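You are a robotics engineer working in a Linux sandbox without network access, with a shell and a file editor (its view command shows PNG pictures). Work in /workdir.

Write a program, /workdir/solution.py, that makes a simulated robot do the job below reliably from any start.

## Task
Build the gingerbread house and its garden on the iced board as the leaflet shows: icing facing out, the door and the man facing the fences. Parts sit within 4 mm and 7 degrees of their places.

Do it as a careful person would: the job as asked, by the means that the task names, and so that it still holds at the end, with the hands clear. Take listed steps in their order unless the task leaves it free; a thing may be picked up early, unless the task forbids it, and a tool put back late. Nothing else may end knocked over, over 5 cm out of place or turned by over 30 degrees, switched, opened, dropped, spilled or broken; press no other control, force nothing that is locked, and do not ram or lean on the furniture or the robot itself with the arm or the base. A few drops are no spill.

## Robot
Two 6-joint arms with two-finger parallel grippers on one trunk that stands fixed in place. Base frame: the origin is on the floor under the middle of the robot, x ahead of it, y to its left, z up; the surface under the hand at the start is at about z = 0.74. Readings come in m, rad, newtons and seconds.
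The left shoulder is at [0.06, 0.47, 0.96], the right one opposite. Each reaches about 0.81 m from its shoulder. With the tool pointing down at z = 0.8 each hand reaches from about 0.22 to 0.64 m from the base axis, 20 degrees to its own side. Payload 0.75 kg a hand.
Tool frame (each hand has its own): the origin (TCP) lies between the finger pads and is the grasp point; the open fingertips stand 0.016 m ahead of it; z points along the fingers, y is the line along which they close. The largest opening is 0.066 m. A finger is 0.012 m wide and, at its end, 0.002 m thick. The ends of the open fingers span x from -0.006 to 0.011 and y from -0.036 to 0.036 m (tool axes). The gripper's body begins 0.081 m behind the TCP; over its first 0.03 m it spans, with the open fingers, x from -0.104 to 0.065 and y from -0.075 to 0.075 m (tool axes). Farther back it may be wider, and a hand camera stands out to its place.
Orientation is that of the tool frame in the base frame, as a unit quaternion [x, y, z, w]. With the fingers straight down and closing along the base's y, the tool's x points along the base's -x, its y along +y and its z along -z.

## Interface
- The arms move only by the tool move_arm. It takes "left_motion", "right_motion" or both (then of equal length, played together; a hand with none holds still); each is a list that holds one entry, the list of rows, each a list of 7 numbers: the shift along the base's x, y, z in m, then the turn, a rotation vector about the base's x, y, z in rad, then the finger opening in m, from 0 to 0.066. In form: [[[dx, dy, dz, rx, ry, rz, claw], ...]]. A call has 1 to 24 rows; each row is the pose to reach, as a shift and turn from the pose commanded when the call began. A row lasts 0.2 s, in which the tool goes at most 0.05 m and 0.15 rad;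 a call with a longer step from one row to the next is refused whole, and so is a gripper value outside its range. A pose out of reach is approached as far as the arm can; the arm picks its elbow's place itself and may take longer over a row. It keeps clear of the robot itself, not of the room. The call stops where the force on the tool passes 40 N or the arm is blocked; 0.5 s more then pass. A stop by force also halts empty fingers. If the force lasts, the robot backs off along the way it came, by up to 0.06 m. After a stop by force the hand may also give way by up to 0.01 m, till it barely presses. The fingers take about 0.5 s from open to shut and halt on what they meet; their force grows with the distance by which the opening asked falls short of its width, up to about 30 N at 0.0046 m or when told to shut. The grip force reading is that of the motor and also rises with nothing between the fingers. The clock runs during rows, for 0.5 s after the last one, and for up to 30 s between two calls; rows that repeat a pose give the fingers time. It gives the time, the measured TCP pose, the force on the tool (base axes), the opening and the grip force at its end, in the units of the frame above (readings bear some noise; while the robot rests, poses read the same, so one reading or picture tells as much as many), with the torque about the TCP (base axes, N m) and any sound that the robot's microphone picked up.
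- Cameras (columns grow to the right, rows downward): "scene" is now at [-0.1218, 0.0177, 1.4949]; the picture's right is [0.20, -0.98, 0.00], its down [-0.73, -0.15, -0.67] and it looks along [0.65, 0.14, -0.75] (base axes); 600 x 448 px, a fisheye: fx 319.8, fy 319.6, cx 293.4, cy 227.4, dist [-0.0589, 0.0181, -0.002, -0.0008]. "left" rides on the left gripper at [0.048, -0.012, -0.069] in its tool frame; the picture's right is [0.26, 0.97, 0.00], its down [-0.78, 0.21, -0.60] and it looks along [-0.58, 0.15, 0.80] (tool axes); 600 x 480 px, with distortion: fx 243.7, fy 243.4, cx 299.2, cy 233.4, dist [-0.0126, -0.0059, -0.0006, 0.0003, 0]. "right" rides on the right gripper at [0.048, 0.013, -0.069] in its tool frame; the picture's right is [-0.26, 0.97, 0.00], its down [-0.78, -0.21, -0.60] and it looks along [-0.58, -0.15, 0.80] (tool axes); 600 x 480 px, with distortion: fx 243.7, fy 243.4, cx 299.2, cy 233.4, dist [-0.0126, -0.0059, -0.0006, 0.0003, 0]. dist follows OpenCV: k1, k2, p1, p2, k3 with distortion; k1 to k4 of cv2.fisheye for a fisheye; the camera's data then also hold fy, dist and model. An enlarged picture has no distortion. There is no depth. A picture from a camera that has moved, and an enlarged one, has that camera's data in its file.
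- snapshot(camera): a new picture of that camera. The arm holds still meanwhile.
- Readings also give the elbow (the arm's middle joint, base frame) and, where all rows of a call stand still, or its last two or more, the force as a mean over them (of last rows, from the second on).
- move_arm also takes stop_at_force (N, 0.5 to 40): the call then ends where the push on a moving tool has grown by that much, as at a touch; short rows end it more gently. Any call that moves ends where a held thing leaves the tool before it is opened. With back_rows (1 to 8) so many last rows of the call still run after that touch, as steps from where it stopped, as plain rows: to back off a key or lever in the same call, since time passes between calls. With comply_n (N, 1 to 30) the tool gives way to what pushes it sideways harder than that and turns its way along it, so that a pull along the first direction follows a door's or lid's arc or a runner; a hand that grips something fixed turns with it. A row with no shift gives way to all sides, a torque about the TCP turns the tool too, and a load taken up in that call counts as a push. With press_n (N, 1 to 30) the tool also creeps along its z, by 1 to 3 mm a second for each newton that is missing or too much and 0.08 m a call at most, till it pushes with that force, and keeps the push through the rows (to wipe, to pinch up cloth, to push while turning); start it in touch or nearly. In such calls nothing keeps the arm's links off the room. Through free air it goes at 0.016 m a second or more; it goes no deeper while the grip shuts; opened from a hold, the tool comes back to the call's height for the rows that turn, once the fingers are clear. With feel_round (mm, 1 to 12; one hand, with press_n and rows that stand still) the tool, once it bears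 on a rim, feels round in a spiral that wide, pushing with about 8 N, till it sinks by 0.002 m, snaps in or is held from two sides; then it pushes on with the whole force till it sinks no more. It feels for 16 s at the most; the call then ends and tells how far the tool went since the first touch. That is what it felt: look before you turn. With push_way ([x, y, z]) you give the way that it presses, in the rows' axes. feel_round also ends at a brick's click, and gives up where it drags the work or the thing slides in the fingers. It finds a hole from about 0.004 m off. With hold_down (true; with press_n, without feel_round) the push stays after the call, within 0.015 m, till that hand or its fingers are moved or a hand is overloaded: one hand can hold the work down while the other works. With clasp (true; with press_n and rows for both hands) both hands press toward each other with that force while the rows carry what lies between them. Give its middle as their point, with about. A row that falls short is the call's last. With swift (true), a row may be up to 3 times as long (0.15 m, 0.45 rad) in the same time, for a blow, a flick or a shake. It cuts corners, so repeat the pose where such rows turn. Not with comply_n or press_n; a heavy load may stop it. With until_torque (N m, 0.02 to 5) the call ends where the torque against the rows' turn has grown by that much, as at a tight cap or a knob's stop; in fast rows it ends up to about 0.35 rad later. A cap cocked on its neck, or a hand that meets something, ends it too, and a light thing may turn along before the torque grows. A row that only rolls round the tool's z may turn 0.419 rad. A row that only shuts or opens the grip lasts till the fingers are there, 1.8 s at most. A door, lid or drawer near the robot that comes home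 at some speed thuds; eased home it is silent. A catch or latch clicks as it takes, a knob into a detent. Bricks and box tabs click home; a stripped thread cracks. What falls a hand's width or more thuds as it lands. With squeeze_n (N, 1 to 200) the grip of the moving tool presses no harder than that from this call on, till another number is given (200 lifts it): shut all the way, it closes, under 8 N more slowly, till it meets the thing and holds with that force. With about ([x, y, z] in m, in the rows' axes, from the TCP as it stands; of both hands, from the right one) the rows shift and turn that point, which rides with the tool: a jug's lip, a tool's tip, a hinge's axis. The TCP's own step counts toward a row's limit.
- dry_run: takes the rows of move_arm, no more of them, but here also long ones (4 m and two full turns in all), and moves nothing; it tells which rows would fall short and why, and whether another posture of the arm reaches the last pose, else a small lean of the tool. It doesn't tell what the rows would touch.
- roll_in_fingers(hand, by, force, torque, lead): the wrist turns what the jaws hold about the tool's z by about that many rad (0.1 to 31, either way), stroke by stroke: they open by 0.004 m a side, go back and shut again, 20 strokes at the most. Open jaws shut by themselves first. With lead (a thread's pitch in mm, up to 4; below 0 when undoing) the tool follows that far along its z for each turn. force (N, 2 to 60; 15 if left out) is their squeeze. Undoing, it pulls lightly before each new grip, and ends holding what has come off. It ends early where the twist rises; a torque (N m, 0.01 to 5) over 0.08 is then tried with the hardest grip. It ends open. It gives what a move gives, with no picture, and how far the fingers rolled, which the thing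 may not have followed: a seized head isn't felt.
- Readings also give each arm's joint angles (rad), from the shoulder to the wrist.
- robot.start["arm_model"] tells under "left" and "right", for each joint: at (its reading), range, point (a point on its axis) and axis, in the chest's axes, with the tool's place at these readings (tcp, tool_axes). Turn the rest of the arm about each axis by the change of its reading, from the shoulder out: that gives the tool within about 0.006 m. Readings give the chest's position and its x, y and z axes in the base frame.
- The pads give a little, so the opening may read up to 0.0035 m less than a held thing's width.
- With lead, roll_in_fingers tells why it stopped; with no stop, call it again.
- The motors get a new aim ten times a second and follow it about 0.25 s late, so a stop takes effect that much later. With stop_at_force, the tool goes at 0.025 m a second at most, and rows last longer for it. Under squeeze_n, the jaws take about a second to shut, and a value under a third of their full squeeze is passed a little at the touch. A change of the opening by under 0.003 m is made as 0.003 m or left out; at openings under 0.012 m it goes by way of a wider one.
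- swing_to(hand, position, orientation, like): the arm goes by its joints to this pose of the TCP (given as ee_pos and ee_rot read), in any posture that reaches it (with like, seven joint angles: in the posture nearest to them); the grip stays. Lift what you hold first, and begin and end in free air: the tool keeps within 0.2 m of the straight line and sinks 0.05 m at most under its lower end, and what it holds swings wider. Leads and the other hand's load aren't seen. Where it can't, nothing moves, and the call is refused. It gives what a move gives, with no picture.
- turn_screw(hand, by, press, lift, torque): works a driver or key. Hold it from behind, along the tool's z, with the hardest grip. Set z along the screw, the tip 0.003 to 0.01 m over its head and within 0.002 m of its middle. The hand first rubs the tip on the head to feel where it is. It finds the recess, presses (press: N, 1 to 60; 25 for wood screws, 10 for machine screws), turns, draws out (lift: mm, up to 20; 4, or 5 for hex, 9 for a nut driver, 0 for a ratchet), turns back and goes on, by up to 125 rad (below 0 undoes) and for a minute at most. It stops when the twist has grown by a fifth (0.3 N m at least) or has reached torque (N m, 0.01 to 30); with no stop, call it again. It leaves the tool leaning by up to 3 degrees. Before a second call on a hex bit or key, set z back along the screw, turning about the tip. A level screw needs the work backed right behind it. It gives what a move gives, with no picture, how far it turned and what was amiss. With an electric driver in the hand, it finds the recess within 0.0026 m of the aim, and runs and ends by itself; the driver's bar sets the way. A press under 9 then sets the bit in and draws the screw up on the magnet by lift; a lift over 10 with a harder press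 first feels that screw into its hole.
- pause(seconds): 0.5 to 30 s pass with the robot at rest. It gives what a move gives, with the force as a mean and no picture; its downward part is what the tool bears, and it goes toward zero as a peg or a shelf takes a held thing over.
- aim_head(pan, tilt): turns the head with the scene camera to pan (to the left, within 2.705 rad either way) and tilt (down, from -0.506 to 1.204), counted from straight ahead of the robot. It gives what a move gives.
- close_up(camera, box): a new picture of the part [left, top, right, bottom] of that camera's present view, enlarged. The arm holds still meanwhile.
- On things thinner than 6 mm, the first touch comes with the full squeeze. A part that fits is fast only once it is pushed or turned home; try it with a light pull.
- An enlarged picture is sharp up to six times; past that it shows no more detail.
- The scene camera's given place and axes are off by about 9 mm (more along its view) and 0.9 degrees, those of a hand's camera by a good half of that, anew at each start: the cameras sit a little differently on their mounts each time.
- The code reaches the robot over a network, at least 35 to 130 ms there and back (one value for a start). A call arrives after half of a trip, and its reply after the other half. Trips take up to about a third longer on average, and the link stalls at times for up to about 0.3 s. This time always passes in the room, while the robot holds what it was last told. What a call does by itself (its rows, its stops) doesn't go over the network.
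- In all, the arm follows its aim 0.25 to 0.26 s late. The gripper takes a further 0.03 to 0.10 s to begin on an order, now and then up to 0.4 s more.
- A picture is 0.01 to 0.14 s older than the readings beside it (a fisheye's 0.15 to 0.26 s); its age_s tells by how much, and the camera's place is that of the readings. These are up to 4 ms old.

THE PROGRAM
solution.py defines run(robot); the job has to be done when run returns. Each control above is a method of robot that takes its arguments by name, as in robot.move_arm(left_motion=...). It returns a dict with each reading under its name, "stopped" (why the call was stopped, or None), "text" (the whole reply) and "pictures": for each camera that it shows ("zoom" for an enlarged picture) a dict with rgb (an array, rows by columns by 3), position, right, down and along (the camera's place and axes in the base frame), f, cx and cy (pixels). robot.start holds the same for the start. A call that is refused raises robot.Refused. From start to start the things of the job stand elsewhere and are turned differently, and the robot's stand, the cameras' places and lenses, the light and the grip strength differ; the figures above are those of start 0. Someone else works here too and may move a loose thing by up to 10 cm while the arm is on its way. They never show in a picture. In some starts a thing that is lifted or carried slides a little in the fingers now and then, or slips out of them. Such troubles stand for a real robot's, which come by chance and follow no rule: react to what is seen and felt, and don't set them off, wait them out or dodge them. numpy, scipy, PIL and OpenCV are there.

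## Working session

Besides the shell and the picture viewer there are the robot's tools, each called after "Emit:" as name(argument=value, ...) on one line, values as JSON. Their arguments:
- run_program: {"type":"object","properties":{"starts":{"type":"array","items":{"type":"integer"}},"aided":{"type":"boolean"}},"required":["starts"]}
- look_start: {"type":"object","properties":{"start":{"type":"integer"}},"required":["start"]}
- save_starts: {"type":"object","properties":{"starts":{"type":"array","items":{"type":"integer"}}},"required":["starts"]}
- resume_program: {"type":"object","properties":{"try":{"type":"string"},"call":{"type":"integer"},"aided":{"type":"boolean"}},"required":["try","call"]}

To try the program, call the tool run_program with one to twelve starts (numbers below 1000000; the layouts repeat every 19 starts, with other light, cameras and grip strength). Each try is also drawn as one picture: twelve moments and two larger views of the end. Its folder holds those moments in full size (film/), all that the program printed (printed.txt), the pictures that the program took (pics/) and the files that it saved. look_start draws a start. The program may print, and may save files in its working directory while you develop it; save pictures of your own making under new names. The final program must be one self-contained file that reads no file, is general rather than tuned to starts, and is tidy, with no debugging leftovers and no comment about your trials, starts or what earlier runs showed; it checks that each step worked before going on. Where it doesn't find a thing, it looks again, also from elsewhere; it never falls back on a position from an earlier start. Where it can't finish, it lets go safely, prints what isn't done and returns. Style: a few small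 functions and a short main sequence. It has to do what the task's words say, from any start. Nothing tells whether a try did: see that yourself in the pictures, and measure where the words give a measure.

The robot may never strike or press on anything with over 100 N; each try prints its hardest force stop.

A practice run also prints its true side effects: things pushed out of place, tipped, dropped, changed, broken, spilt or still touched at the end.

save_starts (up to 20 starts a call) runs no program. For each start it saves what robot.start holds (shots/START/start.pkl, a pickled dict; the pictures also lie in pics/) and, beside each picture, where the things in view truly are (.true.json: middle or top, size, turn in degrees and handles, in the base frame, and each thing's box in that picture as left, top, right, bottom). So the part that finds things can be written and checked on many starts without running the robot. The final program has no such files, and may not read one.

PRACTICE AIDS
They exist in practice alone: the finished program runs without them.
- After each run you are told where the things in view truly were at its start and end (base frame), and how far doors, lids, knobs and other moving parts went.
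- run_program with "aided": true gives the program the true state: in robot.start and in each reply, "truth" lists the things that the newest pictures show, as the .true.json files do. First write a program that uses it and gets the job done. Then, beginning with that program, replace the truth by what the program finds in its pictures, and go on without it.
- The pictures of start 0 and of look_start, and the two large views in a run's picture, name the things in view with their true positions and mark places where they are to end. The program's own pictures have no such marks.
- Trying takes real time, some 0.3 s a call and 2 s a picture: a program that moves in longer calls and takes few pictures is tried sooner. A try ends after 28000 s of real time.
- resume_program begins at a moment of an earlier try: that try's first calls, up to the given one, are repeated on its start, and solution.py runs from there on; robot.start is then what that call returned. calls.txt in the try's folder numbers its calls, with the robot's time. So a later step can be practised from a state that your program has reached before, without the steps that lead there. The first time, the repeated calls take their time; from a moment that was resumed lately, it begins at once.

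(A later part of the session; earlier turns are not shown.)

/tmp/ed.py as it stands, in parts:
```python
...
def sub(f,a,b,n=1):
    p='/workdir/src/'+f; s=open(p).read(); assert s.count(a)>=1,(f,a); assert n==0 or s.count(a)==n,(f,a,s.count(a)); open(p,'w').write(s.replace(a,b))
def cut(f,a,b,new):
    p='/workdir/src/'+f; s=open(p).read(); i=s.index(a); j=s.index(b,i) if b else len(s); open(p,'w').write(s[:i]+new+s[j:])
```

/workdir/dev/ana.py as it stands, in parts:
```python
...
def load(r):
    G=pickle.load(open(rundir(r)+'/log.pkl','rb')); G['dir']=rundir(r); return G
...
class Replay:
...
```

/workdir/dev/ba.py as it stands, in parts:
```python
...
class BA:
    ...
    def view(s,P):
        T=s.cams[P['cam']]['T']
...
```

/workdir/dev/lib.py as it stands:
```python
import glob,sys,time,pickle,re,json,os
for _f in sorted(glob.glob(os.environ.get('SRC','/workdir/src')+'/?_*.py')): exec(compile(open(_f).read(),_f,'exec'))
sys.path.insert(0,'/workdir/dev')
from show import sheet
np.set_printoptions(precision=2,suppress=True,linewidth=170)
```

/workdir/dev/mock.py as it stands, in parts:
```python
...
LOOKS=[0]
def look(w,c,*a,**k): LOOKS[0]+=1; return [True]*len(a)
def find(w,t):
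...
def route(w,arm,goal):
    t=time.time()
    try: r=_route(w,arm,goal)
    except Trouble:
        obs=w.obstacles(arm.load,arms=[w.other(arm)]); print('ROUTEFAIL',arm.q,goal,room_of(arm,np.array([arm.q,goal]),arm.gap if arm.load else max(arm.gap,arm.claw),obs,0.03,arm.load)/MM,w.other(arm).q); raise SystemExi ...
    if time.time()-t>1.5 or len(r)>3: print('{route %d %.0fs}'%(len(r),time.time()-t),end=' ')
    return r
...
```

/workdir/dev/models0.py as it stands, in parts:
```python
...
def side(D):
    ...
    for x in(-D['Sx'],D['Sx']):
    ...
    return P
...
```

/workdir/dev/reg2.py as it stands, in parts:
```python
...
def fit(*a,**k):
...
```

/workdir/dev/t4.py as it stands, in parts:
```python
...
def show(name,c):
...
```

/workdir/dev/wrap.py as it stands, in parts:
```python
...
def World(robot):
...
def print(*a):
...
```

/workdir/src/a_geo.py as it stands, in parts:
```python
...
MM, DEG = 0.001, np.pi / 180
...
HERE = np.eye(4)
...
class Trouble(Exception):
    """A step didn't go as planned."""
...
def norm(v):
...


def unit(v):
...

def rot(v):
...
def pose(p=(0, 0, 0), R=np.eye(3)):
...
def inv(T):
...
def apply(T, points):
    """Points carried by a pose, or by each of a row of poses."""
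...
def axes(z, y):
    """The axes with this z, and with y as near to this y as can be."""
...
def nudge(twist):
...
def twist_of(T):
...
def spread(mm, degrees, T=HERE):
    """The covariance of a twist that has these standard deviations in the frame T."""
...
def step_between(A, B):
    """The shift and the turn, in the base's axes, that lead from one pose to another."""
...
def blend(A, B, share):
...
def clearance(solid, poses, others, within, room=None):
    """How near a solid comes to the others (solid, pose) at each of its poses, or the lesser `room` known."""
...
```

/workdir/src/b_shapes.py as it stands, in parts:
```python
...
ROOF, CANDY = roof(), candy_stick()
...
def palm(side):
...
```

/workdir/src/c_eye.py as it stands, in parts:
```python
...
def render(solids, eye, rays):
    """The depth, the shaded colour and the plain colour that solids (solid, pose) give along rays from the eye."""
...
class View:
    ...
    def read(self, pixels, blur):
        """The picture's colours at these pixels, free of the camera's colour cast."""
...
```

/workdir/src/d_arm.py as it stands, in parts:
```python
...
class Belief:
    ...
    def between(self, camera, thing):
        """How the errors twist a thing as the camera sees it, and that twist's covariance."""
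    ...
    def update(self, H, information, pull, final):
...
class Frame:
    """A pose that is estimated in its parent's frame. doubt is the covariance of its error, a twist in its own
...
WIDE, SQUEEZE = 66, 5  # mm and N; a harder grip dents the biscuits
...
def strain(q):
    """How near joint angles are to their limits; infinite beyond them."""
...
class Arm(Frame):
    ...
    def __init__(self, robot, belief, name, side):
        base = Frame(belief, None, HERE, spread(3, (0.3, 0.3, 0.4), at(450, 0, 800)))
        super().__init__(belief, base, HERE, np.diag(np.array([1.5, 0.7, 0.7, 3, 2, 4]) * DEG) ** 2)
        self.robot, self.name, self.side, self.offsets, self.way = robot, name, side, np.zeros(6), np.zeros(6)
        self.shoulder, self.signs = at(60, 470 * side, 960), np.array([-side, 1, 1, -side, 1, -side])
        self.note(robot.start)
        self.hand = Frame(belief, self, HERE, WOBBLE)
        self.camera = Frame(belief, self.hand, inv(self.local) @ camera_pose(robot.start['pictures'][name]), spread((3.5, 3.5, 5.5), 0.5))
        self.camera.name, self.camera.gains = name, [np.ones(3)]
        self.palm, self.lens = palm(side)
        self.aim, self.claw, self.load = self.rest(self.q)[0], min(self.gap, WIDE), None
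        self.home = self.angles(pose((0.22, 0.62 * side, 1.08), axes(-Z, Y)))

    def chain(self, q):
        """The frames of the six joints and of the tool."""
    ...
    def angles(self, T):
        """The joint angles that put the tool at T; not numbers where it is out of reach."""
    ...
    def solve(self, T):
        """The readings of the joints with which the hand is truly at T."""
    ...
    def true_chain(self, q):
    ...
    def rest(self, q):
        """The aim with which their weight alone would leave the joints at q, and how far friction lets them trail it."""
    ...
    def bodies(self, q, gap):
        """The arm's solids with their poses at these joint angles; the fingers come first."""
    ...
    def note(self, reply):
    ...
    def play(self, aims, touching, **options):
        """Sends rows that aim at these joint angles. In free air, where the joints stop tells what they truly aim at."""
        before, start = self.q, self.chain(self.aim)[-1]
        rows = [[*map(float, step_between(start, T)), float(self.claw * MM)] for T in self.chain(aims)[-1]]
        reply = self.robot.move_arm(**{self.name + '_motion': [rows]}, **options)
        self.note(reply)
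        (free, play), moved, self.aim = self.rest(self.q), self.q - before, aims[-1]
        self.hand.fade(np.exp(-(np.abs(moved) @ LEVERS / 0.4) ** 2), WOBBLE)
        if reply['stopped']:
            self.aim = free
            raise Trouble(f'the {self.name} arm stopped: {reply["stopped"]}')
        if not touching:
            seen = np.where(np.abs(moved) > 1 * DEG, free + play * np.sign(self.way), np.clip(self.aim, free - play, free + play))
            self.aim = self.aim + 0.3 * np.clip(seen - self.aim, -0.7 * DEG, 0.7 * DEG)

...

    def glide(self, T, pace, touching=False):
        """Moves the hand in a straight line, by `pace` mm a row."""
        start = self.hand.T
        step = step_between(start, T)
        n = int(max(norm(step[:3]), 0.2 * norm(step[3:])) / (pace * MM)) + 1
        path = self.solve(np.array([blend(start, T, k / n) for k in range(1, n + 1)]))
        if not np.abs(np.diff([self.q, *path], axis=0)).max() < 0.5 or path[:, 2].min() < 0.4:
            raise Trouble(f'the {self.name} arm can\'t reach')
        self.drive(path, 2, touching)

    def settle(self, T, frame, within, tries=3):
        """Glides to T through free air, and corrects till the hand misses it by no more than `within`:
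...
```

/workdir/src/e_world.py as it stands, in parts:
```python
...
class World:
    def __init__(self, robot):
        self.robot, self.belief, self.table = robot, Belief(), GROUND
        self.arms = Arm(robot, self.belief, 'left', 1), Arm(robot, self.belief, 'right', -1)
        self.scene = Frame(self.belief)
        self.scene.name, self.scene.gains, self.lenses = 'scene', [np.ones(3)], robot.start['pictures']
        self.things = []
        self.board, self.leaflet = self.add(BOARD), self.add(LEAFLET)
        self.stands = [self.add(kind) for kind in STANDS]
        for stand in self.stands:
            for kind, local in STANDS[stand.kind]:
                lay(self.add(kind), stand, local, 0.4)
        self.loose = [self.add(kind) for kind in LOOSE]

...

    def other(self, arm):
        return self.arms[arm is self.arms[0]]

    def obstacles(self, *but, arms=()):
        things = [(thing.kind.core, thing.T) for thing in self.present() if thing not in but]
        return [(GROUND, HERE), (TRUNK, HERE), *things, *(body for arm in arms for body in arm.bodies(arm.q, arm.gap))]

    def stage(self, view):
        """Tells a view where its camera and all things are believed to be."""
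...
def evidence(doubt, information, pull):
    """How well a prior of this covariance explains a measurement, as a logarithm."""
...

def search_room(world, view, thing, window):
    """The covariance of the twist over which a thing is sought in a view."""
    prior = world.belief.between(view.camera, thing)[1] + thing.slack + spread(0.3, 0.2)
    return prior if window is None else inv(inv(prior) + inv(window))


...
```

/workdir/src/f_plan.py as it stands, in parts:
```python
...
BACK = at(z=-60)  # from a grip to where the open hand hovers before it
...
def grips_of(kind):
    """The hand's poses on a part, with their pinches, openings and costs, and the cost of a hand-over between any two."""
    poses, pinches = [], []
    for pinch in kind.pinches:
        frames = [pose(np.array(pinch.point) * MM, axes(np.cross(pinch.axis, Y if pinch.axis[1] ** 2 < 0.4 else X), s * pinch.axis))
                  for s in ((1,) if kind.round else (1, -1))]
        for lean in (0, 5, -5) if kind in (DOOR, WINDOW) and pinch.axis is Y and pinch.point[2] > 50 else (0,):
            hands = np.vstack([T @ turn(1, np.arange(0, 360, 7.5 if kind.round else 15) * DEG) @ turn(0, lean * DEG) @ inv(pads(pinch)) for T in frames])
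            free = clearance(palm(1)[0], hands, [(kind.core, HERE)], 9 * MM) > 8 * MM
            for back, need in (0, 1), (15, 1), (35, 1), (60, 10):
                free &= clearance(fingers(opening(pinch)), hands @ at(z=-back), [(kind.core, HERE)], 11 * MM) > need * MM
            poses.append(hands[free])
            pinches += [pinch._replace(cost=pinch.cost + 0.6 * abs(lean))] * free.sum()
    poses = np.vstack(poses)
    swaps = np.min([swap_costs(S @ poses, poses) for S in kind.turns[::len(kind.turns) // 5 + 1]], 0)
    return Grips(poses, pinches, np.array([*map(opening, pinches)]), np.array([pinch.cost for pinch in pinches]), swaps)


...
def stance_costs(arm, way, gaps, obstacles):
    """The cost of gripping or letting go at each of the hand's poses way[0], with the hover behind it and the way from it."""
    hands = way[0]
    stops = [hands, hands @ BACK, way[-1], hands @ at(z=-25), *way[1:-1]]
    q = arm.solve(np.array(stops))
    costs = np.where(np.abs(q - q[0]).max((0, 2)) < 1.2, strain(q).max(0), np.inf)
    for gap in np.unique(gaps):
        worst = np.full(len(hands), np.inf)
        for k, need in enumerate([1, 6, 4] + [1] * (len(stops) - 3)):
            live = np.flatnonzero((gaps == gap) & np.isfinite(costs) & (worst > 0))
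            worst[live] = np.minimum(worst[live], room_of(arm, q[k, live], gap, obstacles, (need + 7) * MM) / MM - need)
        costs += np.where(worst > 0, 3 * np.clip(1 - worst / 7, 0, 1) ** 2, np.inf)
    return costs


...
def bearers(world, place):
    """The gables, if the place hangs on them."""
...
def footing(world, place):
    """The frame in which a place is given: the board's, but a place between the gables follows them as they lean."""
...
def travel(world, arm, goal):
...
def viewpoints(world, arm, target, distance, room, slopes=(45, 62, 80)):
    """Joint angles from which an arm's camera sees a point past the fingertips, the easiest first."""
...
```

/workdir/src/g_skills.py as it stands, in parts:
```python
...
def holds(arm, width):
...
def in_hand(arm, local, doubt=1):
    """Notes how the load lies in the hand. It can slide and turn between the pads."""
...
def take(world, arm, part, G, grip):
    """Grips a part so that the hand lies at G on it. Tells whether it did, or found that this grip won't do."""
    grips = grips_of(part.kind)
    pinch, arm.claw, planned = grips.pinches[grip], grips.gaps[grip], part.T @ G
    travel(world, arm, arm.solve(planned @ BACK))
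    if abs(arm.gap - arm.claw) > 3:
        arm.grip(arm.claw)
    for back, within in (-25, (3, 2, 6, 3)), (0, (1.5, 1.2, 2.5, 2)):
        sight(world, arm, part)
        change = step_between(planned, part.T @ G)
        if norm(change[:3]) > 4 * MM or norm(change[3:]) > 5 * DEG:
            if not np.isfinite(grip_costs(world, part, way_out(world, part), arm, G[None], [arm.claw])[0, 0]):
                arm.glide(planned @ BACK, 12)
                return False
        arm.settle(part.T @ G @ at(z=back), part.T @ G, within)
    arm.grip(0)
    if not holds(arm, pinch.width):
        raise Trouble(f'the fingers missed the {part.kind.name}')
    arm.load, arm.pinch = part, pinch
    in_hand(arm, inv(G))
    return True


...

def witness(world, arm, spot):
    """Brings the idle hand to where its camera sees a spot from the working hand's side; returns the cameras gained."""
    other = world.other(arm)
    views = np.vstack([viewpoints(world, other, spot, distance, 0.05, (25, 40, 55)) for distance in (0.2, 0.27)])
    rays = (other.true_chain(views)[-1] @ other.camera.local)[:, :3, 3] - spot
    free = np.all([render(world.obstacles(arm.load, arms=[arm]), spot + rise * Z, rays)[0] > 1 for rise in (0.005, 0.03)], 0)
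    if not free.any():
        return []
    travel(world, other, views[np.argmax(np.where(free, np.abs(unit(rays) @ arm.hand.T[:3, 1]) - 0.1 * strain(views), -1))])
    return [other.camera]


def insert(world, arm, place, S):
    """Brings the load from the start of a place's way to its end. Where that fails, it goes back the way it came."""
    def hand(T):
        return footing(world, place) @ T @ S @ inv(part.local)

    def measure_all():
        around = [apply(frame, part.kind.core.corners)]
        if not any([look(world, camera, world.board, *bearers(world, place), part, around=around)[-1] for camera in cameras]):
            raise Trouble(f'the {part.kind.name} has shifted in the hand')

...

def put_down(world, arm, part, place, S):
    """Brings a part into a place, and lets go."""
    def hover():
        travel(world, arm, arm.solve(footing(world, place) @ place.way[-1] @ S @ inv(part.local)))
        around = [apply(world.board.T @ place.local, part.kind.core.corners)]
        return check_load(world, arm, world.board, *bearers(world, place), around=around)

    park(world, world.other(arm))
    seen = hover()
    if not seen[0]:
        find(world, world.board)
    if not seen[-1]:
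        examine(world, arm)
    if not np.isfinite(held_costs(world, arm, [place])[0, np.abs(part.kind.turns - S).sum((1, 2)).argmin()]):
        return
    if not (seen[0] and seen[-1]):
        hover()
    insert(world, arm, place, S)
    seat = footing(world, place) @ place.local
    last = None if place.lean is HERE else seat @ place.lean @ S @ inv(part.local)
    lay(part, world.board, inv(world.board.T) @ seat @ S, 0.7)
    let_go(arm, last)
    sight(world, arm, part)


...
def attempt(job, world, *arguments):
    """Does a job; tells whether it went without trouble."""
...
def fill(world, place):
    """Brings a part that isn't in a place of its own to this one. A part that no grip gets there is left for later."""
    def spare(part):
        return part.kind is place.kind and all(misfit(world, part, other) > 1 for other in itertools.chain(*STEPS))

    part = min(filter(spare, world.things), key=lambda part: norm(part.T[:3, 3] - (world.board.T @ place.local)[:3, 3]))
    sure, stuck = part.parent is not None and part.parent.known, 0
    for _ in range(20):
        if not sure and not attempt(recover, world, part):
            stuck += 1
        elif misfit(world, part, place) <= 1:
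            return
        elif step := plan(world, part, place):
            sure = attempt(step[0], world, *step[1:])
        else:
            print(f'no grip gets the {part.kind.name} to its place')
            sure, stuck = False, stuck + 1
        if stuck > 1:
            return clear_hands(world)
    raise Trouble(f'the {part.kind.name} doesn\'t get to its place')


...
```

```bash
cd /workdir; cat > dev/t33.py <<'E'
# extracts every move: dead-reckoned aims (no correction), joint angles before and after
__name__="x"; exec(open("/workdir/dev/ana.py").read())
out={}
for R in sys.argv[2:]:
    G=load(R); r=Replay(G); w=World(r)
    for a in w.arms:
        T=a.chain(a.aim)[-1]; seq=[]; q=a.q.copy(); gap=a.gap
        for n,name,kw,o in G['calls']:
            if name!='move_arm' or a.name+'_motion' not in kw or 'refused' in o: continue
            rows=np.array(kw[a.name+'_motion'][0]); Ts=np.array([pose(T[:3,3]+x[:3],rot(x[3:6])@T[:3,:3]) for x in rows])
            a.note(o); seq.append(dict(n=n,aims=a.angles(Ts),q0=q,q=a.q.copy(),claw=rows[-1,6],gap=a.gap,stopped=o['stopped'],F=o[a.name+'_wrist_force'])); T=Ts[-1]; q=a.q.copy()
        out[R,a.name]=seq
pickle.dump(out,open(sys.argv[1],'wb'))
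a=w.arms[1]
for key in list(out)[:3]:
    a=w.arms[key[1]=='right']; print(key)
    for s in out[key][10::22]: print(s['n'],((s['aims'][-1]-a.rest(s['q'])[0])/DEG).round(2),(a.rest(s['q'])[1]/DEG).round(2),np.sign(s['q']-s['q0']).astype(int))
E
timeout 500 python dev/t33.py /tmp/moves.pkl 012:34 012:35 012:36 012:39 012:40 012:41 012:44 012:45 012:48 012:47
```

```text
('012:34', 'left')
55 [ 0.03 -0.76 -0.67  0.01  0.22  0.23] [0.13 0.86 0.31 0.24 0.23 0.12] [ 1 -1  1  1 -1 -1]
122 [-0.02  0.74 -0.34  0.29  0.31 -0.32] [0.13 0.93 0.4  0.2  0.15 0.12] [ 1  1 -1 -1 -1  1]
162 [ 0.14 -1.28  0.46 -0.06  0.17 -0.07] [0.13 0.92 0.4  0.17 0.18 0.13] [ 1 -1  1 -1  1  1]
236 [ 0.11  0.53 -0.4   0.01 -0.   -0.11] [0.13 0.87 0.4  0.17 0.17 0.12] [ 1  1 -1 -1  1  1]
312 [-0.09  0.86 -1.18  0.41  0.96 -0.38] [0.13 0.9  0.41 0.1  0.2  0.13] [-1  1 -1  1  1 -1]
406 [-0.06  0.66 -0.53  0.13  0.61  0.11] [0.13 0.8  0.38 0.26 0.15 0.14] [-1  1 -1  1 -1 -1]
('012:34', 'right')
51 [-0.91 -0.53  0.26  0.55  0.25 -0.97] [0.13 0.4  0.4  0.1  0.14 0.12] [-1 -1  1  1 -1 -1]
194 [-0.31  0.78 -0.66  0.27  0.18 -0.47] [0.13 0.85 0.39 0.09 0.15 0.12] [-1  1 -1  1 -1 -1]
270 [ 0.19  0.54 -0.8  -0.88  0.08  1.32] [0.13 0.75 0.36 0.21 0.15 0.13] [ 1  1  1  1 -1  1]
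373 [-0.01  1.12 -0.44 -0.14  0.77  0.18] [0.13 0.87 0.39 0.1  0.13 0.12] [ 1 -1  1  1 -1  1]
438 [ 0.33 -0.86 -0.8  -0.58  0.45  0.29] [0.13 0.83 0.37 0.11 0.13 0.12] [ 1 -1 -1  1  1  1]
484 [-0.23 -0.98 -0.3   1.18  0.46 -1.37] [0.13 0.87 0.38 0.17 0.14 0.12] [-1 -1  1  1 -1  1]
523 [-0.03 -0.55 -0.62  0.01  0.65  0.07] [0.13 0.58 0.33 0.21 0.19 0.13] [ 1 -1 -1  1  1 -1]
585 [ 0.03  0.4   0.53 -0.32 -0.21 -0.05] [0.13 0.81 0.37 0.15 0.15 0.12] [ 1  1  1  1 -1 -1]
620 [-0.29  0.8  -0.8   0.38  0.47 -0.69] [0.13 0.86 0.4  0.11 0.16 0.12] [-1  1 -1  1 -1 -1]
667 [-0.34  0.64 -0.08  0.81  0.64 -0.84] [0.13 0.66 0.31 0.1  0.14 0.12] [ 1  1  1 -1 -1  1]
('012:35', 'left')
33 [-0.1  -0.71 -0.46 -0.38  0.23 -0.17] [0.13 0.55 0.38 0.22 0.14 0.13] [-1 -1 -1 -1  1 -1]
87 [-0.06  0.8  -0.27  0.17  0.66 -0.25] [0.13 0.72 0.35 0.15 0.13 0.12] [ 1  1 -1  1  1 -1]
133 [-0.18  1.04 -0.44 -0.07  0.69 -0.25] [0.13 0.88 0.37 0.1  0.14 0.12] [-1  1  1  1 -1 -1]
211 [-0.26  0.73 -0.85  0.52  0.67 -0.61] [0.13 0.72 0.37 0.19 0.14 0.13] [ 1  1 -1  1 -1 -1]
254 [-0.18 -0.87 -0.49 -0.2   0.26 -0.04] [0.13 0.83 0.41 0.1  0.17 0.13] [-1 -1 -1 -1  1  1]
317 [-0.1   0.49  0.    0.31  0.13 -0.58] [0.13 0.61 0.31 0.09 0.15 0.12] [ 1  1  1 -1 -1  1]
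375 [ 0.08  1.11 -1.38 -0.08  0.92  0.09] [0.13 0.87 0.41 0.11 0.18 0.13] [ 1  1 -1 -1 -1  1]
450 [-0.16  1.02 -0.53  0.07  0.55 -0.29] [0.13 0.79 0.32 0.2  0.19 0.12] [ 1  1 -1 -1  1  1]
602 [-0.2   0.4  -0.36 -0.2  -0.28 -0.04] [0.13 0.7  0.4  0.19 0.15 0.13] [ 1  1 -1 -1 -1  1]
```

```bash
cd /workdir; cat > /tmp/t.py <<'E'
__name__="x"; exec(open("/workdir/dev/ana.py").read())
out=pickle.load(open('/tmp/moves.pkl','rb')); w=World(Replay(load('012:36')))
for key,lo,hi in (('012:36','right'),80,128),(('012:39','left'),110,148):
    a=w.arms[key[1]=='right']; print(key); prev=None
    for s in out[key]:
        if lo<=s['n']<=hi: print(s['n'],len(s['aims']),'daim',((s['aims'][-1]-prev)/DEG).round(1),'dq',((s['q']-s['q0'])/DEG).round(2),'lag',((s['aims'][-1]-a.rest(s['q'])[0])/DEG).round(2))
        prev=s['aims'][-1]
        if s['n']<=hi: last=s
    print('play',(a.rest(last['q'])[1]/DEG).round(2))
E
timeout 200 python /tmp/t.py
```

```text
('012:36', 'right')
82 9 daim [-18.9  30.9 -25.3  54.7   6.9 -68. ] dq [-18.96  30.49 -24.28  54.92   6.16 -69.09] lag [-0.07  1.07 -1.22  0.15  0.63  0.39]
85 7 daim [ 0.4  3.  -0.8  1.6 -1.2 -3. ] dq [ 0.2   3.14 -1.05  1.83 -0.74 -2.84] lag [ 0.12  0.92 -0.93 -0.04  0.12  0.22]
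88 4 daim [ 0.1 -2.9  2.4  0.4 -1.1 -2.6] dq [ 0.18 -0.66  1.16  0.18 -1.19 -2.32] lag [ 0.06 -1.3   0.31  0.22  0.18 -0.04]
89 6 daim [-0.3  2.9  0.1  0.8 -0.4 -1.3] dq [-0.01  0.52  0.36  1.15 -0.62 -1.03] lag [-0.19  1.11  0.05 -0.15  0.38 -0.35]
92 4 daim [-0.  -3.   0.3 -0.8  0.3  0.8] dq [-0.04 -0.83  0.71 -0.64  0.1   0.13] lag [-0.16 -1.06 -0.35 -0.27  0.6   0.29]
93 8 daim [ 0.  -2.4 -1.  -1.8  0.9  3. ] dq [-0.02 -2.2  -1.01 -2.39  1.21  3.57] lag [-0.13 -1.28 -0.34  0.3   0.36 -0.23]
94 2 daim [ 0.3 -0.   0.8  0.5 -0.3 -0.2] dq [ 0.   -0.19  0.54  0.7  -0.24 -0.76] lag [ 0.13 -1.11 -0.05  0.14  0.32  0.29]
97 7 daim [-0.4  5.3 -2.6  0.8  0.8  0.9] dq [-0.    3.07 -1.36  0.82  0.39  0.62] lag [-0.27  1.09 -1.26  0.07  0.76  0.59]
100 3 daim [ 0.  -2.2  1.3  0.6 -0.6 -2.4] dq [-0.   -0.05  0.18  0.27 -0.39 -1.7 ] lag [-0.25 -1.02 -0.17  0.42  0.52 -0.08]
101 6 daim [-0.   3.1 -0.9  0.8 -0.4 -1.3] dq [-0.03  0.74 -0.17  1.02 -0.38 -0.74] lag [-0.24  1.3  -0.86  0.19  0.51 -0.66]
104 4 daim [-0.1 -3.1  1.1 -0.9  0.8  0.8] dq [-0.04 -0.97  0.77 -0.21  0.43 -0.29] lag [-0.27 -0.88 -0.52 -0.53  0.84  0.47]
105 8 daim [ 0.  -2.4 -1.  -1.7  0.9  3.2] dq [-0.07 -2.16 -0.84 -1.75  1.33  3.11] lag [-0.19 -1.12 -0.71 -0.52  0.47  0.6 ]
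106 2 daim [-0.  -0.   0.8  0.  -0.3 -0. ] dq [ 0.01 -0.05  0.03 -0.59 -0.01  0.47] lag [-0.21 -1.08  0.1   0.08  0.21  0.12]
109 7 daim [-0.1  4.6 -0.9  2.  -0.6 -1.7] dq [-0.05  2.88 -0.57  1.61 -0.33 -1.41] lag [-0.23  0.62 -0.2   0.46 -0.11 -0.2 ]
112 6 daim [-0.7  1.4  1.1  7.   1.8 -7.6] dq [-0.63  1.06  0.77  6.98  0.82 -7.68] lag [-0.29  0.94  0.13  0.45  0.83 -0.13]
113 3 daim [-0.   0.1  0.   0.   0.1 -0. ] dq [-0.02  0.07  0.47  0.36  0.08 -0.62] lag [-0.3   0.92 -0.31  0.11  0.88  0.47]
114 6 daim [-0.   1.3 -1.1  0.6 -0.1 -1. ] dq [-0.05  1.2  -0.7   0.6   0.25 -0.41] lag [-0.27  1.02 -0.72  0.13  0.51 -0.17]
117 6 daim [ 0.9 -4.8  1.  -7.4 -1.7  6.4] dq [ 0.47 -2.59  0.6  -7.12 -1.52  6.05] lag [ 0.17 -1.17 -0.28 -0.18  0.39  0.21]
118 8 daim [ 0.  -2.4 -1.  -1.7  1.2  3. ] dq [ 0.15 -2.48 -0.66 -2.03  1.04  3.21] lag [ 0.02 -1.1  -0.63  0.12  0.6  -0.01]
119 2 daim [-0.  -0.   0.8  0.6 -0.3 -0.2] dq [ 0.04 -0.05  0.12  0.36 -0.15 -0.22] lag [-0.02 -1.05  0.08  0.3   0.46 -0.04]
122 7 daim [ 0.2  4.4 -1.2  0.3 -1.1  0.7] dq [ 0.09  2.65 -0.69  0.5  -0.66  0.64] lag [ 0.04  0.73 -0.41  0.13  0.06  0.01]
125 7 daim [-0.   1.4 -0.4  0.8 -0.1 -2.3] dq [-0.07  1.07 -0.61  0.61 -0.13 -1.43] lag [ 0.08  1.02 -0.2   0.3   0.08 -0.86]
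128 4 daim [-0.  -3.3  1.2 -1.   0.2  0.6] dq [ 0.04 -0.96  0.84 -0.65 -0.1  -0.2 ] lag [ 0.03 -1.28  0.17 -0.05  0.37 -0.09]
play [0.13 0.96 0.4  0.27 0.14 0.12]
('012:39', 'left')
112 10 daim [ 31.    6.5 -16.5  -5.5 -19.5  34.8] dq [ 30.9    4.57 -16.42  -5.27 -18.92  34.8 ] lag [ 0.2   0.73 -0.46 -0.42 -0.73  0.72]
113 3 daim [-0.3  5.7 -4.   0.5 -0.2 -0. ] dq [-0.06  5.8  -3.87  0.55 -0.71  0.06] lag [-0.01  0.71 -0.58 -0.52 -0.19  0.64]
116 7 daim [ 0.3  2.3  1.9  3.2 -2.4 -4.2] dq [ 0.17  2.48  0.93  2.45 -2.01 -3.6 ] lag [ 0.13  0.53  0.34  0.21 -0.55 -0.02]
119 3 daim [-0.3 -1.9  0.1 -0.1 -0.2 -0.1] dq [-0.16 -0.04  0.23  0.91 -0.4  -1.08] lag [ 0.03 -1.32  0.16 -0.78 -0.32  0.94]
120 6 daim [ 0.3  2.8 -0.5  1.1 -0.8 -1.4] dq [-0.12  0.77 -0.39  0.97 -0.74 -0.69] lag [ 0.41  0.77  0.02 -0.65 -0.4   0.25]
123 4 daim [ 0.2 -3.2  1.2 -1.4 -0.1  1.6] dq [ 0.43 -1.02  0.94 -1.57 -0.58  1.32] lag [ 0.15 -1.45  0.29 -0.51  0.09  0.55]
124 8 daim [-0.3 -2.3 -1.6 -2.7  2.3  3.6] dq [-0.02 -2.39 -0.83 -2.71  1.93  3.94] lag [-0.08 -1.33 -0.51 -0.53  0.51  0.21]
125 2 daim [-0.   0.  -0.   0.   0.  -0.2] dq [-0.01 -0.04 -0.24 -0.23  0.37 -0.33] lag [-0.07 -1.29 -0.28 -0.3   0.14  0.31]
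128 7 daim [-0.1  4.3  1.4  3.5 -1.9 -3.4] dq [-0.05  2.25  1.    3.59 -1.87 -3.8 ] lag [-0.13  0.76  0.1  -0.34  0.1   0.69]
131 6 daim [-0.   1.1 -0.6  1.2 -0.7 -1.8] dq [-0.23  0.93 -0.4   1.31 -0.47 -1.4 ] lag [ 0.05  0.94 -0.11 -0.45 -0.1   0.32]
134 4 daim [ 0.3 -3.1  0.9 -1.6  0.7  1.7] dq [ 0.24 -0.81  0.54 -1.39  0.37  1.71] lag [ 0.14 -1.33  0.23 -0.61  0.2   0.29]
135 8 daim [-0.2 -2.3 -1.6 -2.7  2.   3.6] dq [-0.14 -2.08 -1.29 -3.09  2.3   3.68] lag [ 0.03 -1.52 -0.09 -0.26 -0.07  0.22]
136 2 daim [ 0.3 -0.   0.8  0.4 -0.3 -0.2] dq [ 0.05 -0.06  0.    0.15 -0.16 -0.18] lag [ 0.25 -1.46  0.71 -0.05 -0.21  0.17]
139 7 daim [-0.   4.2  0.6  2.6 -1.7 -3.2] dq [ 0.07  2.22  0.72  2.8  -1.46 -3.43] lag [ 0.16  0.52  0.6  -0.22 -0.45  0.37]
142 6 daim [-0.3  1.1  0.2  1.3 -0.8 -1.8] dq [-0.13  0.82  0.67  1.4  -0.8  -2.05] lag [-0.01  0.78  0.16 -0.35 -0.47  0.61]
145 5 daim [ 0.3  0.7 -0.6  0.8 -0.5 -1.2] dq [ 0.04  0.82 -0.16  0.84 -0.65 -0.93] lag [ 0.21  0.71 -0.32 -0.36 -0.34  0.36]
148 1 daim [0. 0. 0. 0. 0. 0.] dq [-0.02 -0.01  0.1   0.19 -0.13 -0.23] lag [ 0.23  0.72 -0.42 -0.54 -0.21  0.59]
play [0.13 0.91 0.39 0.18 0.14 0.12]
```

```bash
cd /workdir; timeout 100 python dev/ana.py 012:47 tr2 50 84; timeout 100 python - <<'E'
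import pickle
G=pickle.load(open('runs/012_start47/log.pkl','rb'))
for n,name,kw,o in G['calls']:
    if 58<=n<=80 and name=='move_arm':
        s='left' if 'left_motion' in kw else 'right'
        print(n,s[0],len(kw[s+'_motion'][0]),'claw %.0f'%(kw[s+'_motion'][0][-1][6]*1000),'gaps',o['left_finger_gap'],o['right_finger_gap'],'gf',o['left_gripper_force'],o['left_ee_pos'],o['stopped'],[l for l in o['text'].split('\n') if 'sound' in l or 'thud' in l])
E
```

```text
#51 pick_up left window gable
27:n53 l wa+0.7/450 wi+0.8/450 e(-2.5 2.6 -1.0) y-99/-100 t0/0
29:n55 l wa+0.7/450 wi+0.8/450 e(-2.7 2.6 -1.0) y-99/-100 t0/0
30:n60 s wi*+0.9/450 e(-1.6 2.3 -2.2) y-101/-100 t1/0
31:n61 l wi*+0.8/450 e(-1.1 3.0 -4.2) y-100/-100 t1/0
#61 hand_over left window gable
32:n64 s wi*+0.7/450 e(3.4 -0.8 -3.4) y-99/-100 t36/37
33:n65 l wi*+0.8/450 e(3.4 -0.7 -3.5) y-99/-100 t37/38
35:n67 r fi_1.0/28 wi*+0.8/214 e(2.3 -0.0 -4.5) y-100/-100 t37/37
37:n69 r fi+0.7/45 wi*+0.7/156 e(-5.9 5.1 102.5) y-93/-93 t28/1
#70 !! the right arm stopped: stopped in row 1 (left hand): the held thing left the tool; the commanded pose is now the measured one
#74 hand_over left window gable
#75 !! the window gable has left the hand
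58 l 5 claw 0 gaps 0.0133 0.066 gf 5.7 [0.6586, 0.2551, 0.8725] None []
59 l 7 claw 0 gaps 0.0133 0.066 gf 6.1 [0.6595, 0.2544, 0.9008] None []
62 l 6 claw 0 gaps 0.0133 0.066 gf 5.5 [0.6595, 0.2538, 1.0225] None []
63 l 11 claw 0 gaps 0.0133 0.066 gf 5.7 [0.4417, 0.0409, 0.9694] None []
66 r 24 claw 17 gaps 0.0133 0.0174 gf 5.3 [0.4415, 0.0411, 0.9714] None []
68 r 8 claw 17 gaps 0.0117 0.0174 gf 0.0 [0.4429, 0.0425, 0.9722] None []
70 r 11 claw 17 gaps 0.0 0.0174 gf 0.1 [0.4419, 0.0414, 0.9725] stopped in row 1 (left hand): the held thing left the tool; the commanded pose is now the measured one []
71 r 1 claw 29 gaps 0.0 0.0294 gf 0.0 [0.4419, 0.0414, 0.9725] None []
72 r 13 claw 29 gaps 0.0 0.0294 gf 0.0 [0.4419, 0.0414, 0.9726] None []
73 r 13 claw 29 gaps 0.0 0.0294 gf 0.0 [0.4418, 0.0414, 0.9727] None []
74 r 6 claw 29 gaps 0.0 0.0294 gf 0.0 [0.4418, 0.0414, 0.9727] None []
75 l 5 claw 0 gaps 0.0 0.0294 gf 0.1 [0.3582, -0.0231, 0.972] None []
76 l 1 claw 20 gaps 0.02 0.0294 gf 0.0 [0.3583, -0.0226, 0.9717] None []
77 l 13 claw 20 gaps 0.02 0.0294 gf 0.1 [0.4681, 0.3373, 1.0414] None []
78 l 13 claw 20 gaps 0.02 0.0294 gf 0.1 [0.221, 0.6213, 1.0748] None []
```

```bash
cd /workdir; cat > /tmp/e2.py <<'E'
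exec(open('/tmp/ed.py').read())
import glob,os
# arm.other
for f in glob.glob('/workdir/src/*.py'):
    s=open(f).read(); s=re.sub(r'world\.other\((\w+)\)',r'\1.other',s); open(f,'w').write(s)
cut('e_world.py',"    def other(self, arm):","    def obstacles(","")
sub('e_world.py',"        self.scene = Frame(self.belief)\n","        self.arms[1].other, self.arms[0].other = self.arms\n        self.scene = Frame(self.belief)\n")
sub('d_arm.py',"        self.note(reply)\n        (free","        self.note(reply)\n        self.other.note(reply)\n        (free")
sub('d_arm.py',"        self.aim, self.claw, self.load = self.rest(self.q)[0], min(self.gap, WIDE), None\n",
 "        self.aim, self.claw = self.rest(self.q)[0], min(self.gap, WIDE)\n        self.other, self.load, self.pinch, self.tried = None, None, None, []\n")
# glide with a wobble
cut('d_arm.py',"    def glide(self, T, pace, touching=False):","        if not np.abs(np.diff([self.q, *path]",'''    def glide(self, T, pace, touching=False, sway=np.zeros((2, 3))):
        """Moves the hand in a straight line, by `pace` mm a row. On its way it circles on the two half-axes of `sway`."""
        start = self.hand.T
        step = step_between(start, T)
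        n = int(max(norm(step[:3]), 0.2 * norm(step[3:])) / (pace * MM)) + 1
        path = self.solve(np.array([pose(min(1, k / 2, (n - k) / 2) * np.array([np.cos(k), np.sin(k)]) @ sway) @ blend(start, T, k / n)
                                    for k in range(1, n + 1)]))
''')
# grips keep clear of the cameras; stances that were tried cost more
sub('f_plan.py',"            free = clearance(palm(1)[0], hands, [(kind.core, HERE)], 9 * MM) > 8 * MM\n",
 "            free = np.all([clearance(solid, hands, [(kind.core, HERE)], 9 * MM) > 8 * MM for solid in (*palm(1), palm(-1)[1])], 0)\n")
sub('f_plan.py',"""    for gap in np.unique(gaps):
        worst""","""    for T in arm.tried:  # what has failed once is less likely to work
        costs += 3 * ((norm(hands[:, :3, 3] - T[:3, 3]) < 25 * MM) & (norm(hands[:, :3, :3] - T[:3, :3]).max(1) < 0.45))
    for gap in np.unique(gaps):
        worst""")
sub('g_skills.py',"    travel(world, arm, arm.solve(planned @ BACK))\n","    arm.tried.append(planned)\n    travel(world, arm, arm.solve(planned @ BACK))\n")
sub('g_skills.py',"    sure, stuck = part.parent is not None and part.parent.known, 0\n","    sure, stuck = part.parent is not None and part.parent.known, 0\n    for arm in world.arms:\n        arm.tried.clear()\n")
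cut('g_skills.py',"def witness(world, arm, spot):","def put_down(",'''def witness(world, arm, T):
    """Brings the idle hand to where its camera sees the load, when that is at T, from the working hand's side.
    Returns the cameras gained."""
    other, core = arm.other, arm.load.kind.core
    points = apply(T, core.points[::len(core.points) // 12])
    views = np.vstack([viewpoints(world, other, apply(T, core.centre / 2), distance, 0.07, (25, 40, 55)) for distance in (0.22, 0.3, 0.4)])
    eyes = (other.true_chain(views)[-1] @ other.camera.local)[:, :3, 3]
    solids = world.obstacles(arm.load) + arm.bodies(arm.solve(T @ inv(arm.load.local)), arm.gap)
    shown = np.mean([render(solids, point, eyes - point)[0] > 1 for point in points], 0)
    sights = eyes - points.mean(0)
    worth = shown * (0.3 + np.abs(unit(sights) @ arm.hand.T[:3, 1]).clip(max=0.7)) - 0.5 * norm(sights) - 0.05 * strain(views)
    return [other.camera] if (shown > 0.3).any() and attempt(travel, world, other, views[worth.argmax()]) else []


def insert(world, arm, place, S):
    """Brings the load from the start of a place's way to its end. A foot is worked into its slot with a little sway,
    since it sticks on the chamfer. Where that fails, it goes back the way it came."""
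    def hand(T):
        return footing(world, place) @ T @ S @ inv(part.local)

    def measure_all():
        around = [apply(frame, part.kind.core.corners)]
        if not any([look(world, camera, world.board, *bearers(world, place), part, around=around)[-1] for camera in cameras]):
            raise Trouble(f'the {part.kind.name} has shifted in the hand')

    def push(share, pace, sway):
        """Pushes on to this share of the way from its end; returns how many mm the part is still from the end."""
        arm.glide(hand(blend(end, entry, share)), pace, True, sway * MM * frame[:3, :2].T)
        measure_all()
        error = twist_of(inv(frame) @ part.T @ inv(footing(world, place) @ end @ S) @ frame)
        if norm(error[:2]) > 4 * MM or norm(error[3:]) > 4.5 * DEG or not holds(arm, arm.pinch.width):
            raise Trouble(f'the {part.kind.name} goes askew')
        return error[2] / MM

    part, (end, entry) = arm.load, place.way[:2]
    frame = footing(world, place) @ pose(end[:3, 3], axes(entry[:3, 3] - end[:3, 3], Y))
    slotted = part.kind not in (ROOF, CANDY) and end[2, 2] > 0.9
    cameras = [world.scene, *witness(world, arm, footing(world, place) @ entry @ S), arm.camera]
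    try:
        for k in range(len(place.way) - 2, 0, -1):
            if k in (1, len(place.way) - 2):
                arm.settle(hand(place.way[k]), frame, (3, 3, 5, 3))
                measure_all()
                arm.settle(hand(place.way[k]), frame, (1.3, 0.5 if part.kind is ROOF else 1.3, 3, 1.5), 4)
            else:
                arm.glide(hand(place.way[k]), 3, True)
        if not (any(push(0.3, 0.7 if slotted else 3, 1.3 * slotted) < 8 for _ in range(3)) and push(-0.1, 3, 0) < 4.5):
            raise Trouble(f'the {part.kind.name} doesn\\'t go in')
    except Trouble:
        for T in place.way[k:]:
            arm.glide(hand(T), 5, True)
        in_hand(arm, part.local, 2)
        raise


''')
sub('g_skills.py',"    insert(world, arm, place, S)\n","    arm.tried.append(footing(world, place) @ place.way[0] @ S @ inv(part.local))\n    insert(world, arm, place, S)\n")
# a slide has to match better than no slide
cut('e_world.py',"def search_room(","def look(",'''def search_room(world, view, thing, window=None, slack=1):
    """The covariance of the twist over which a thing is sought in a view."""
    prior = world.belief.between(view.camera, thing)[1] + slack * thing.slack + spread(0.3, 0.2)
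    return prior if window is None else inv(inv(prior) + inv(window))


def soften(view, thing, match):
    """The information and the pull of a match, less what the model's own faults take from them."""
    centre = view.solids[thing][0].centre
    sight = apply(inv(thing.T), view.T[:3, 3]) - centre
    bias = spread((0.05, 0.05, 0.15 * norm(sight) / max(match.size, 1) / MM), 0.1, pose(centre, axes(sight, (0.3, 0.9, 0.1))))
    if thing.kind and thing.kind.round:
        bias += spread(0, (0, 0, 1000))
    keep = inv(np.eye(6) + match.information @ bias)
    return keep @ match.information, keep @ match.pull


def measure(world, view, thing, window=None):
    """Matches a thing to a view and learns from it. Tells whether it is there, or None if it can't show.
    It counts as moved only where that matches clearly better."""
    def moved(match):
        news = soften(view, thing, match)
        return evidence(doubt + thing.slack, *news) > evidence(doubt, *news) + 2

    for last in False, True:
        world.stage(view)
        H, doubt = world.belief.between(view.camera, thing)
        match = fit(view, thing, thing.T, search_room(world, view, thing, window))
        if moved(match):
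            match = max(match, fit(view, thing, thing.T, search_room(world, view, thing, window, 0)),
                        key=lambda rival: rival.share - 0.04 * moved(rival))
        if match.count < 30 or match.share < 0.5:
            return None if match.count < 60 else False
        if moved(match):
            world.belief.P[thing.index, thing.index] += thing.slack
        centre = view.solids[thing][0].centre
        last = last or (norm(apply(nudge(match.twist), centre) - centre) < 3 * MM and norm(match.twist[3:]) < 2 * DEG)
        world.belief.update(H, *soften(view, thing, match), last)
        if last:
            return True


''')
E
python /tmp/e2.py; sed -i 's/w\.other(arm)/arm.other/g' dev/mock.py; export OMP_NUM_THREADS=1; time timeout 570 python dev/reg2.py 'lolli|fence|gable' h 012:35 012:45 012:36 012:34 012:48 012:41
```

```text
all       h  n486 ok 431>456 NO 40>13 share 0.75>0.78 mm 2.31/5.1>2.26/4.8 deg 1.34/5.4>1.28/4.4 cpu 0.31
door gabl h* n 35 ok  35> 35 NO 0>0 share 0.76>0.76 mm 1.84/2.6>1.83/2.5 deg 0.83/1.8>0.82/1.8 cpu 0.23
door gabl s* n 35 ok  35> 35 NO 0>0 share 0.91>0.91 mm 1.91/2.9>1.91/2.9 deg 0.74/1.6>0.73/1.6 cpu 0.28
fence     h* n 74 ok  48> 69 NO 26>5 share 0.59>0.68 mm 2.67/6.9>2.56/6.9 deg 1.95/9.1>1.77/4.8 cpu 0.29
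fence     s* n 59 ok  40> 38 NO 7>6 share 0.68>0.70 mm 2.91/8.0>2.81/7.5 deg 1.58/4.3>1.62/4.4 cpu 0.18
red lolli h* n 46 ok  43> 46 NO 2>0 share 0.77>0.83 mm 2.30/5.8>2.22/5.3 deg 1.31/10.4>1.10/8.3 cpu 0.31
red lolli s* n  9 ok   9>  9 NO 0>0 share 0.89>0.89 mm 2.51/4.2>2.50/4.3 deg 0.73/1.4>0.72/1.4 cpu 0.23
window ga h* n 78 ok  73> 76 NO 5>2 share 0.65>0.71 mm 1.93/3.7>1.95/3.7 deg 0.78/1.6>0.81/1.9 cpu 0.29
window ga s* n 69 ok  69> 69 NO 0>0 share 0.91>0.91 mm 2.03/3.6>2.07/3.6 deg 0.88/2.1>1.01/2.9 cpu 0.28
yellow lo h* n 63 ok  63> 63 NO 0>0 share 0.77>0.79 mm 2.47/6.0>2.26/6.3 deg 2.33/8.4>2.03/7.5 cpu 0.58
yellow lo s* n 18 ok  16> 16 NO 0>0 share 0.80>0.83 mm 2.73/8.5>2.72/8.5 deg 1.18/4.1>1.18/4.1 cpu 0.29
worse: 34:585 fenc 3.4>8.4mm 2>2deg; 35:541 yell 4.5>2.9mm 0>6deg; 45:71 wind 1.2>3.2mm 0>6deg; 35:615 fenc 1.4>1.6mm 1>5deg; 34:597 fenc 1.7>2.4mm 2>6deg; 35:511 yell 1.1>3.3mm 1>5deg; 48:47 wind 0.9>3.4mm 1>1deg; 45:49 wind 3.1>5.2mm 1>4deg;
n worse 10 n better 19
real	1m30.024s
user	2m33.834s
sys	0m2.414s
```

```bash
cd /workdir; timeout 200 python dev/ana.py 012:45 see 2 1.2 71 49 71r 49r; timeout 100 python dev/ana.py 012:45 tr2 60 140
```

```text
32:n65 s wi*+0.9/450 e(0.9 -1.2 0.2) y-90/-90 t0/0
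33:n66 l wi*+0.8/294 e(1.1 -1.0 -0.1) y-90/-90 t0/0
#66 hand_over left window gable
34:n70 s wi*+0.9/272 e(-0.2 0.4 -0.8) y89/89 t30/30
35:n71 l wi*+0.7/293 e(-0.0 0.4 -1.0) y89/89 t30/30
37:n73 r fi_0.0/0 wi*+0.7/430 e(0.7 0.6 -1.8) y89/89 t30/30
39:n75 r fi_0.0/0 wi*+0.6/421 e(0.3 0.5 -1.8) y89/89 t30/30
40:n82 s wi*+0.8/254 e(1.1 0.6 -2.4) y89/90 t30/30
41:n83 r wi*+0.6/450 e(0.7 0.3 -0.6) y89/90 t30/30
#83 put_down right window gable
43:n85 s ic+0.9/450 wi*+0.9/433 e(0.2 -0.1 -1.5) y90/90 t0/1
45:n86 r ic+0.8/256 wi*+0.8/450 e(-0.8 -1.2 -0.9) y90/90 t1/1
47:n88 s ic+0.8/450 wi*+0.7/424 e(2.8 -1.6 -4.4) y90/90 t5/1
49:n89 r ic+0.7/321 wi*+0.7/450 e(-0.0 -1.0 -3.0) y89/90 t1/1
51:n91 s ic+0.8/450 wi*+0.8/357 e(-0.1 -1.1 -1.3) y90/90 t1/1
53:n92 r ic+0.6/321 wi*+0.8/443 e(0.2 -1.1 -1.4) y90/90 t1/1
55:n94 s ic+0.8/450 wi*+0.9/344 e(0.0 -1.0 -1.7) y90/90 t0/0
57:n95 r ic+0.7/330 wi*+0.7/450 e(0.0 -1.0 -1.7) y90/90 t0/0
59:n99 r ic+0.8/348 wi+0.9/450 e(-0.5 -1.6 -0.9) y90/90 t4/4
#99 pick_up right window gable
61:n102 r ic+0.9/402 wi+0.7/186 e(-0.7 -1.4 -0.8) y90/90 t4/4
63:n104 r ic+0.8/350 wi+0.8/206 e(-0.6 -1.4 -0.7) y90/90 t4/4
64:n110 s wi*+0.9/391 e(-0.5 -0.7 -2.3) y87/86 t2/3
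65:n111 r wi*+0.7/335 e(-0.2 -1.6 -2.6) y86/86 t2/2
#111 put_down right window gable
67:n113 s ic+0.9/450 wi*+0.9/397 e(-0.1 -1.2 -1.9) y89/89 t0/1
69:n114 r ic+0.9/255 wi*+0.6/428 e(-0.5 -1.2 -1.5) y89/89 t0/1
71:n116 s ic+0.8/450 wi*+0.7/394 e(-0.6 -0.7 -0.8) y89/89 t0/0
73:n117 r ic+0.8/317 wi*+0.7/402 e(-0.6 -0.7 -0.9) y89/89 t0/0
75:n120 s ic+0.8/450 wi*+0.9/375 e(0.1 -0.1 -0.4) y91/90 t2/2
77:n121 r ic+0.8/330 wi*+0.7/326 e(0.2 -0.2 -0.5) y90/90 t2/2
79:n123 s ic+0.8/450 wi*+0.9/298 e(-0.6 -1.2 -0.8) y90/89 t1/1
81:n124 r ic+0.8/386 wi*+0.7/318 e(-0.5 -1.2 -0.9) y90/89 t1/1
83:n128 r ic+0.9/392 wi+0.8/295 e(-0.1 -1.6 -1.0) y89/90 t0/0
#128 pick_up left door gable
85:n132 l wa+0.7/189 do+0.8/182 e(2.4 -0.5 -1.0) y-91/-90 t0/0
87:n134 l wa+0.7/245 do+0.6/226 e(2.4 -0.5 -1.0) y-91/-90 t0/0
88:n139 s do*+0.9/450 e(3.1 0.0 -1.2) y-90/-90 t0/1
89:n140 l do*+0.7/234 e(1.8 -0.1 -2.0) y-91/-90 t1/1
#140 put_down left door gable
```

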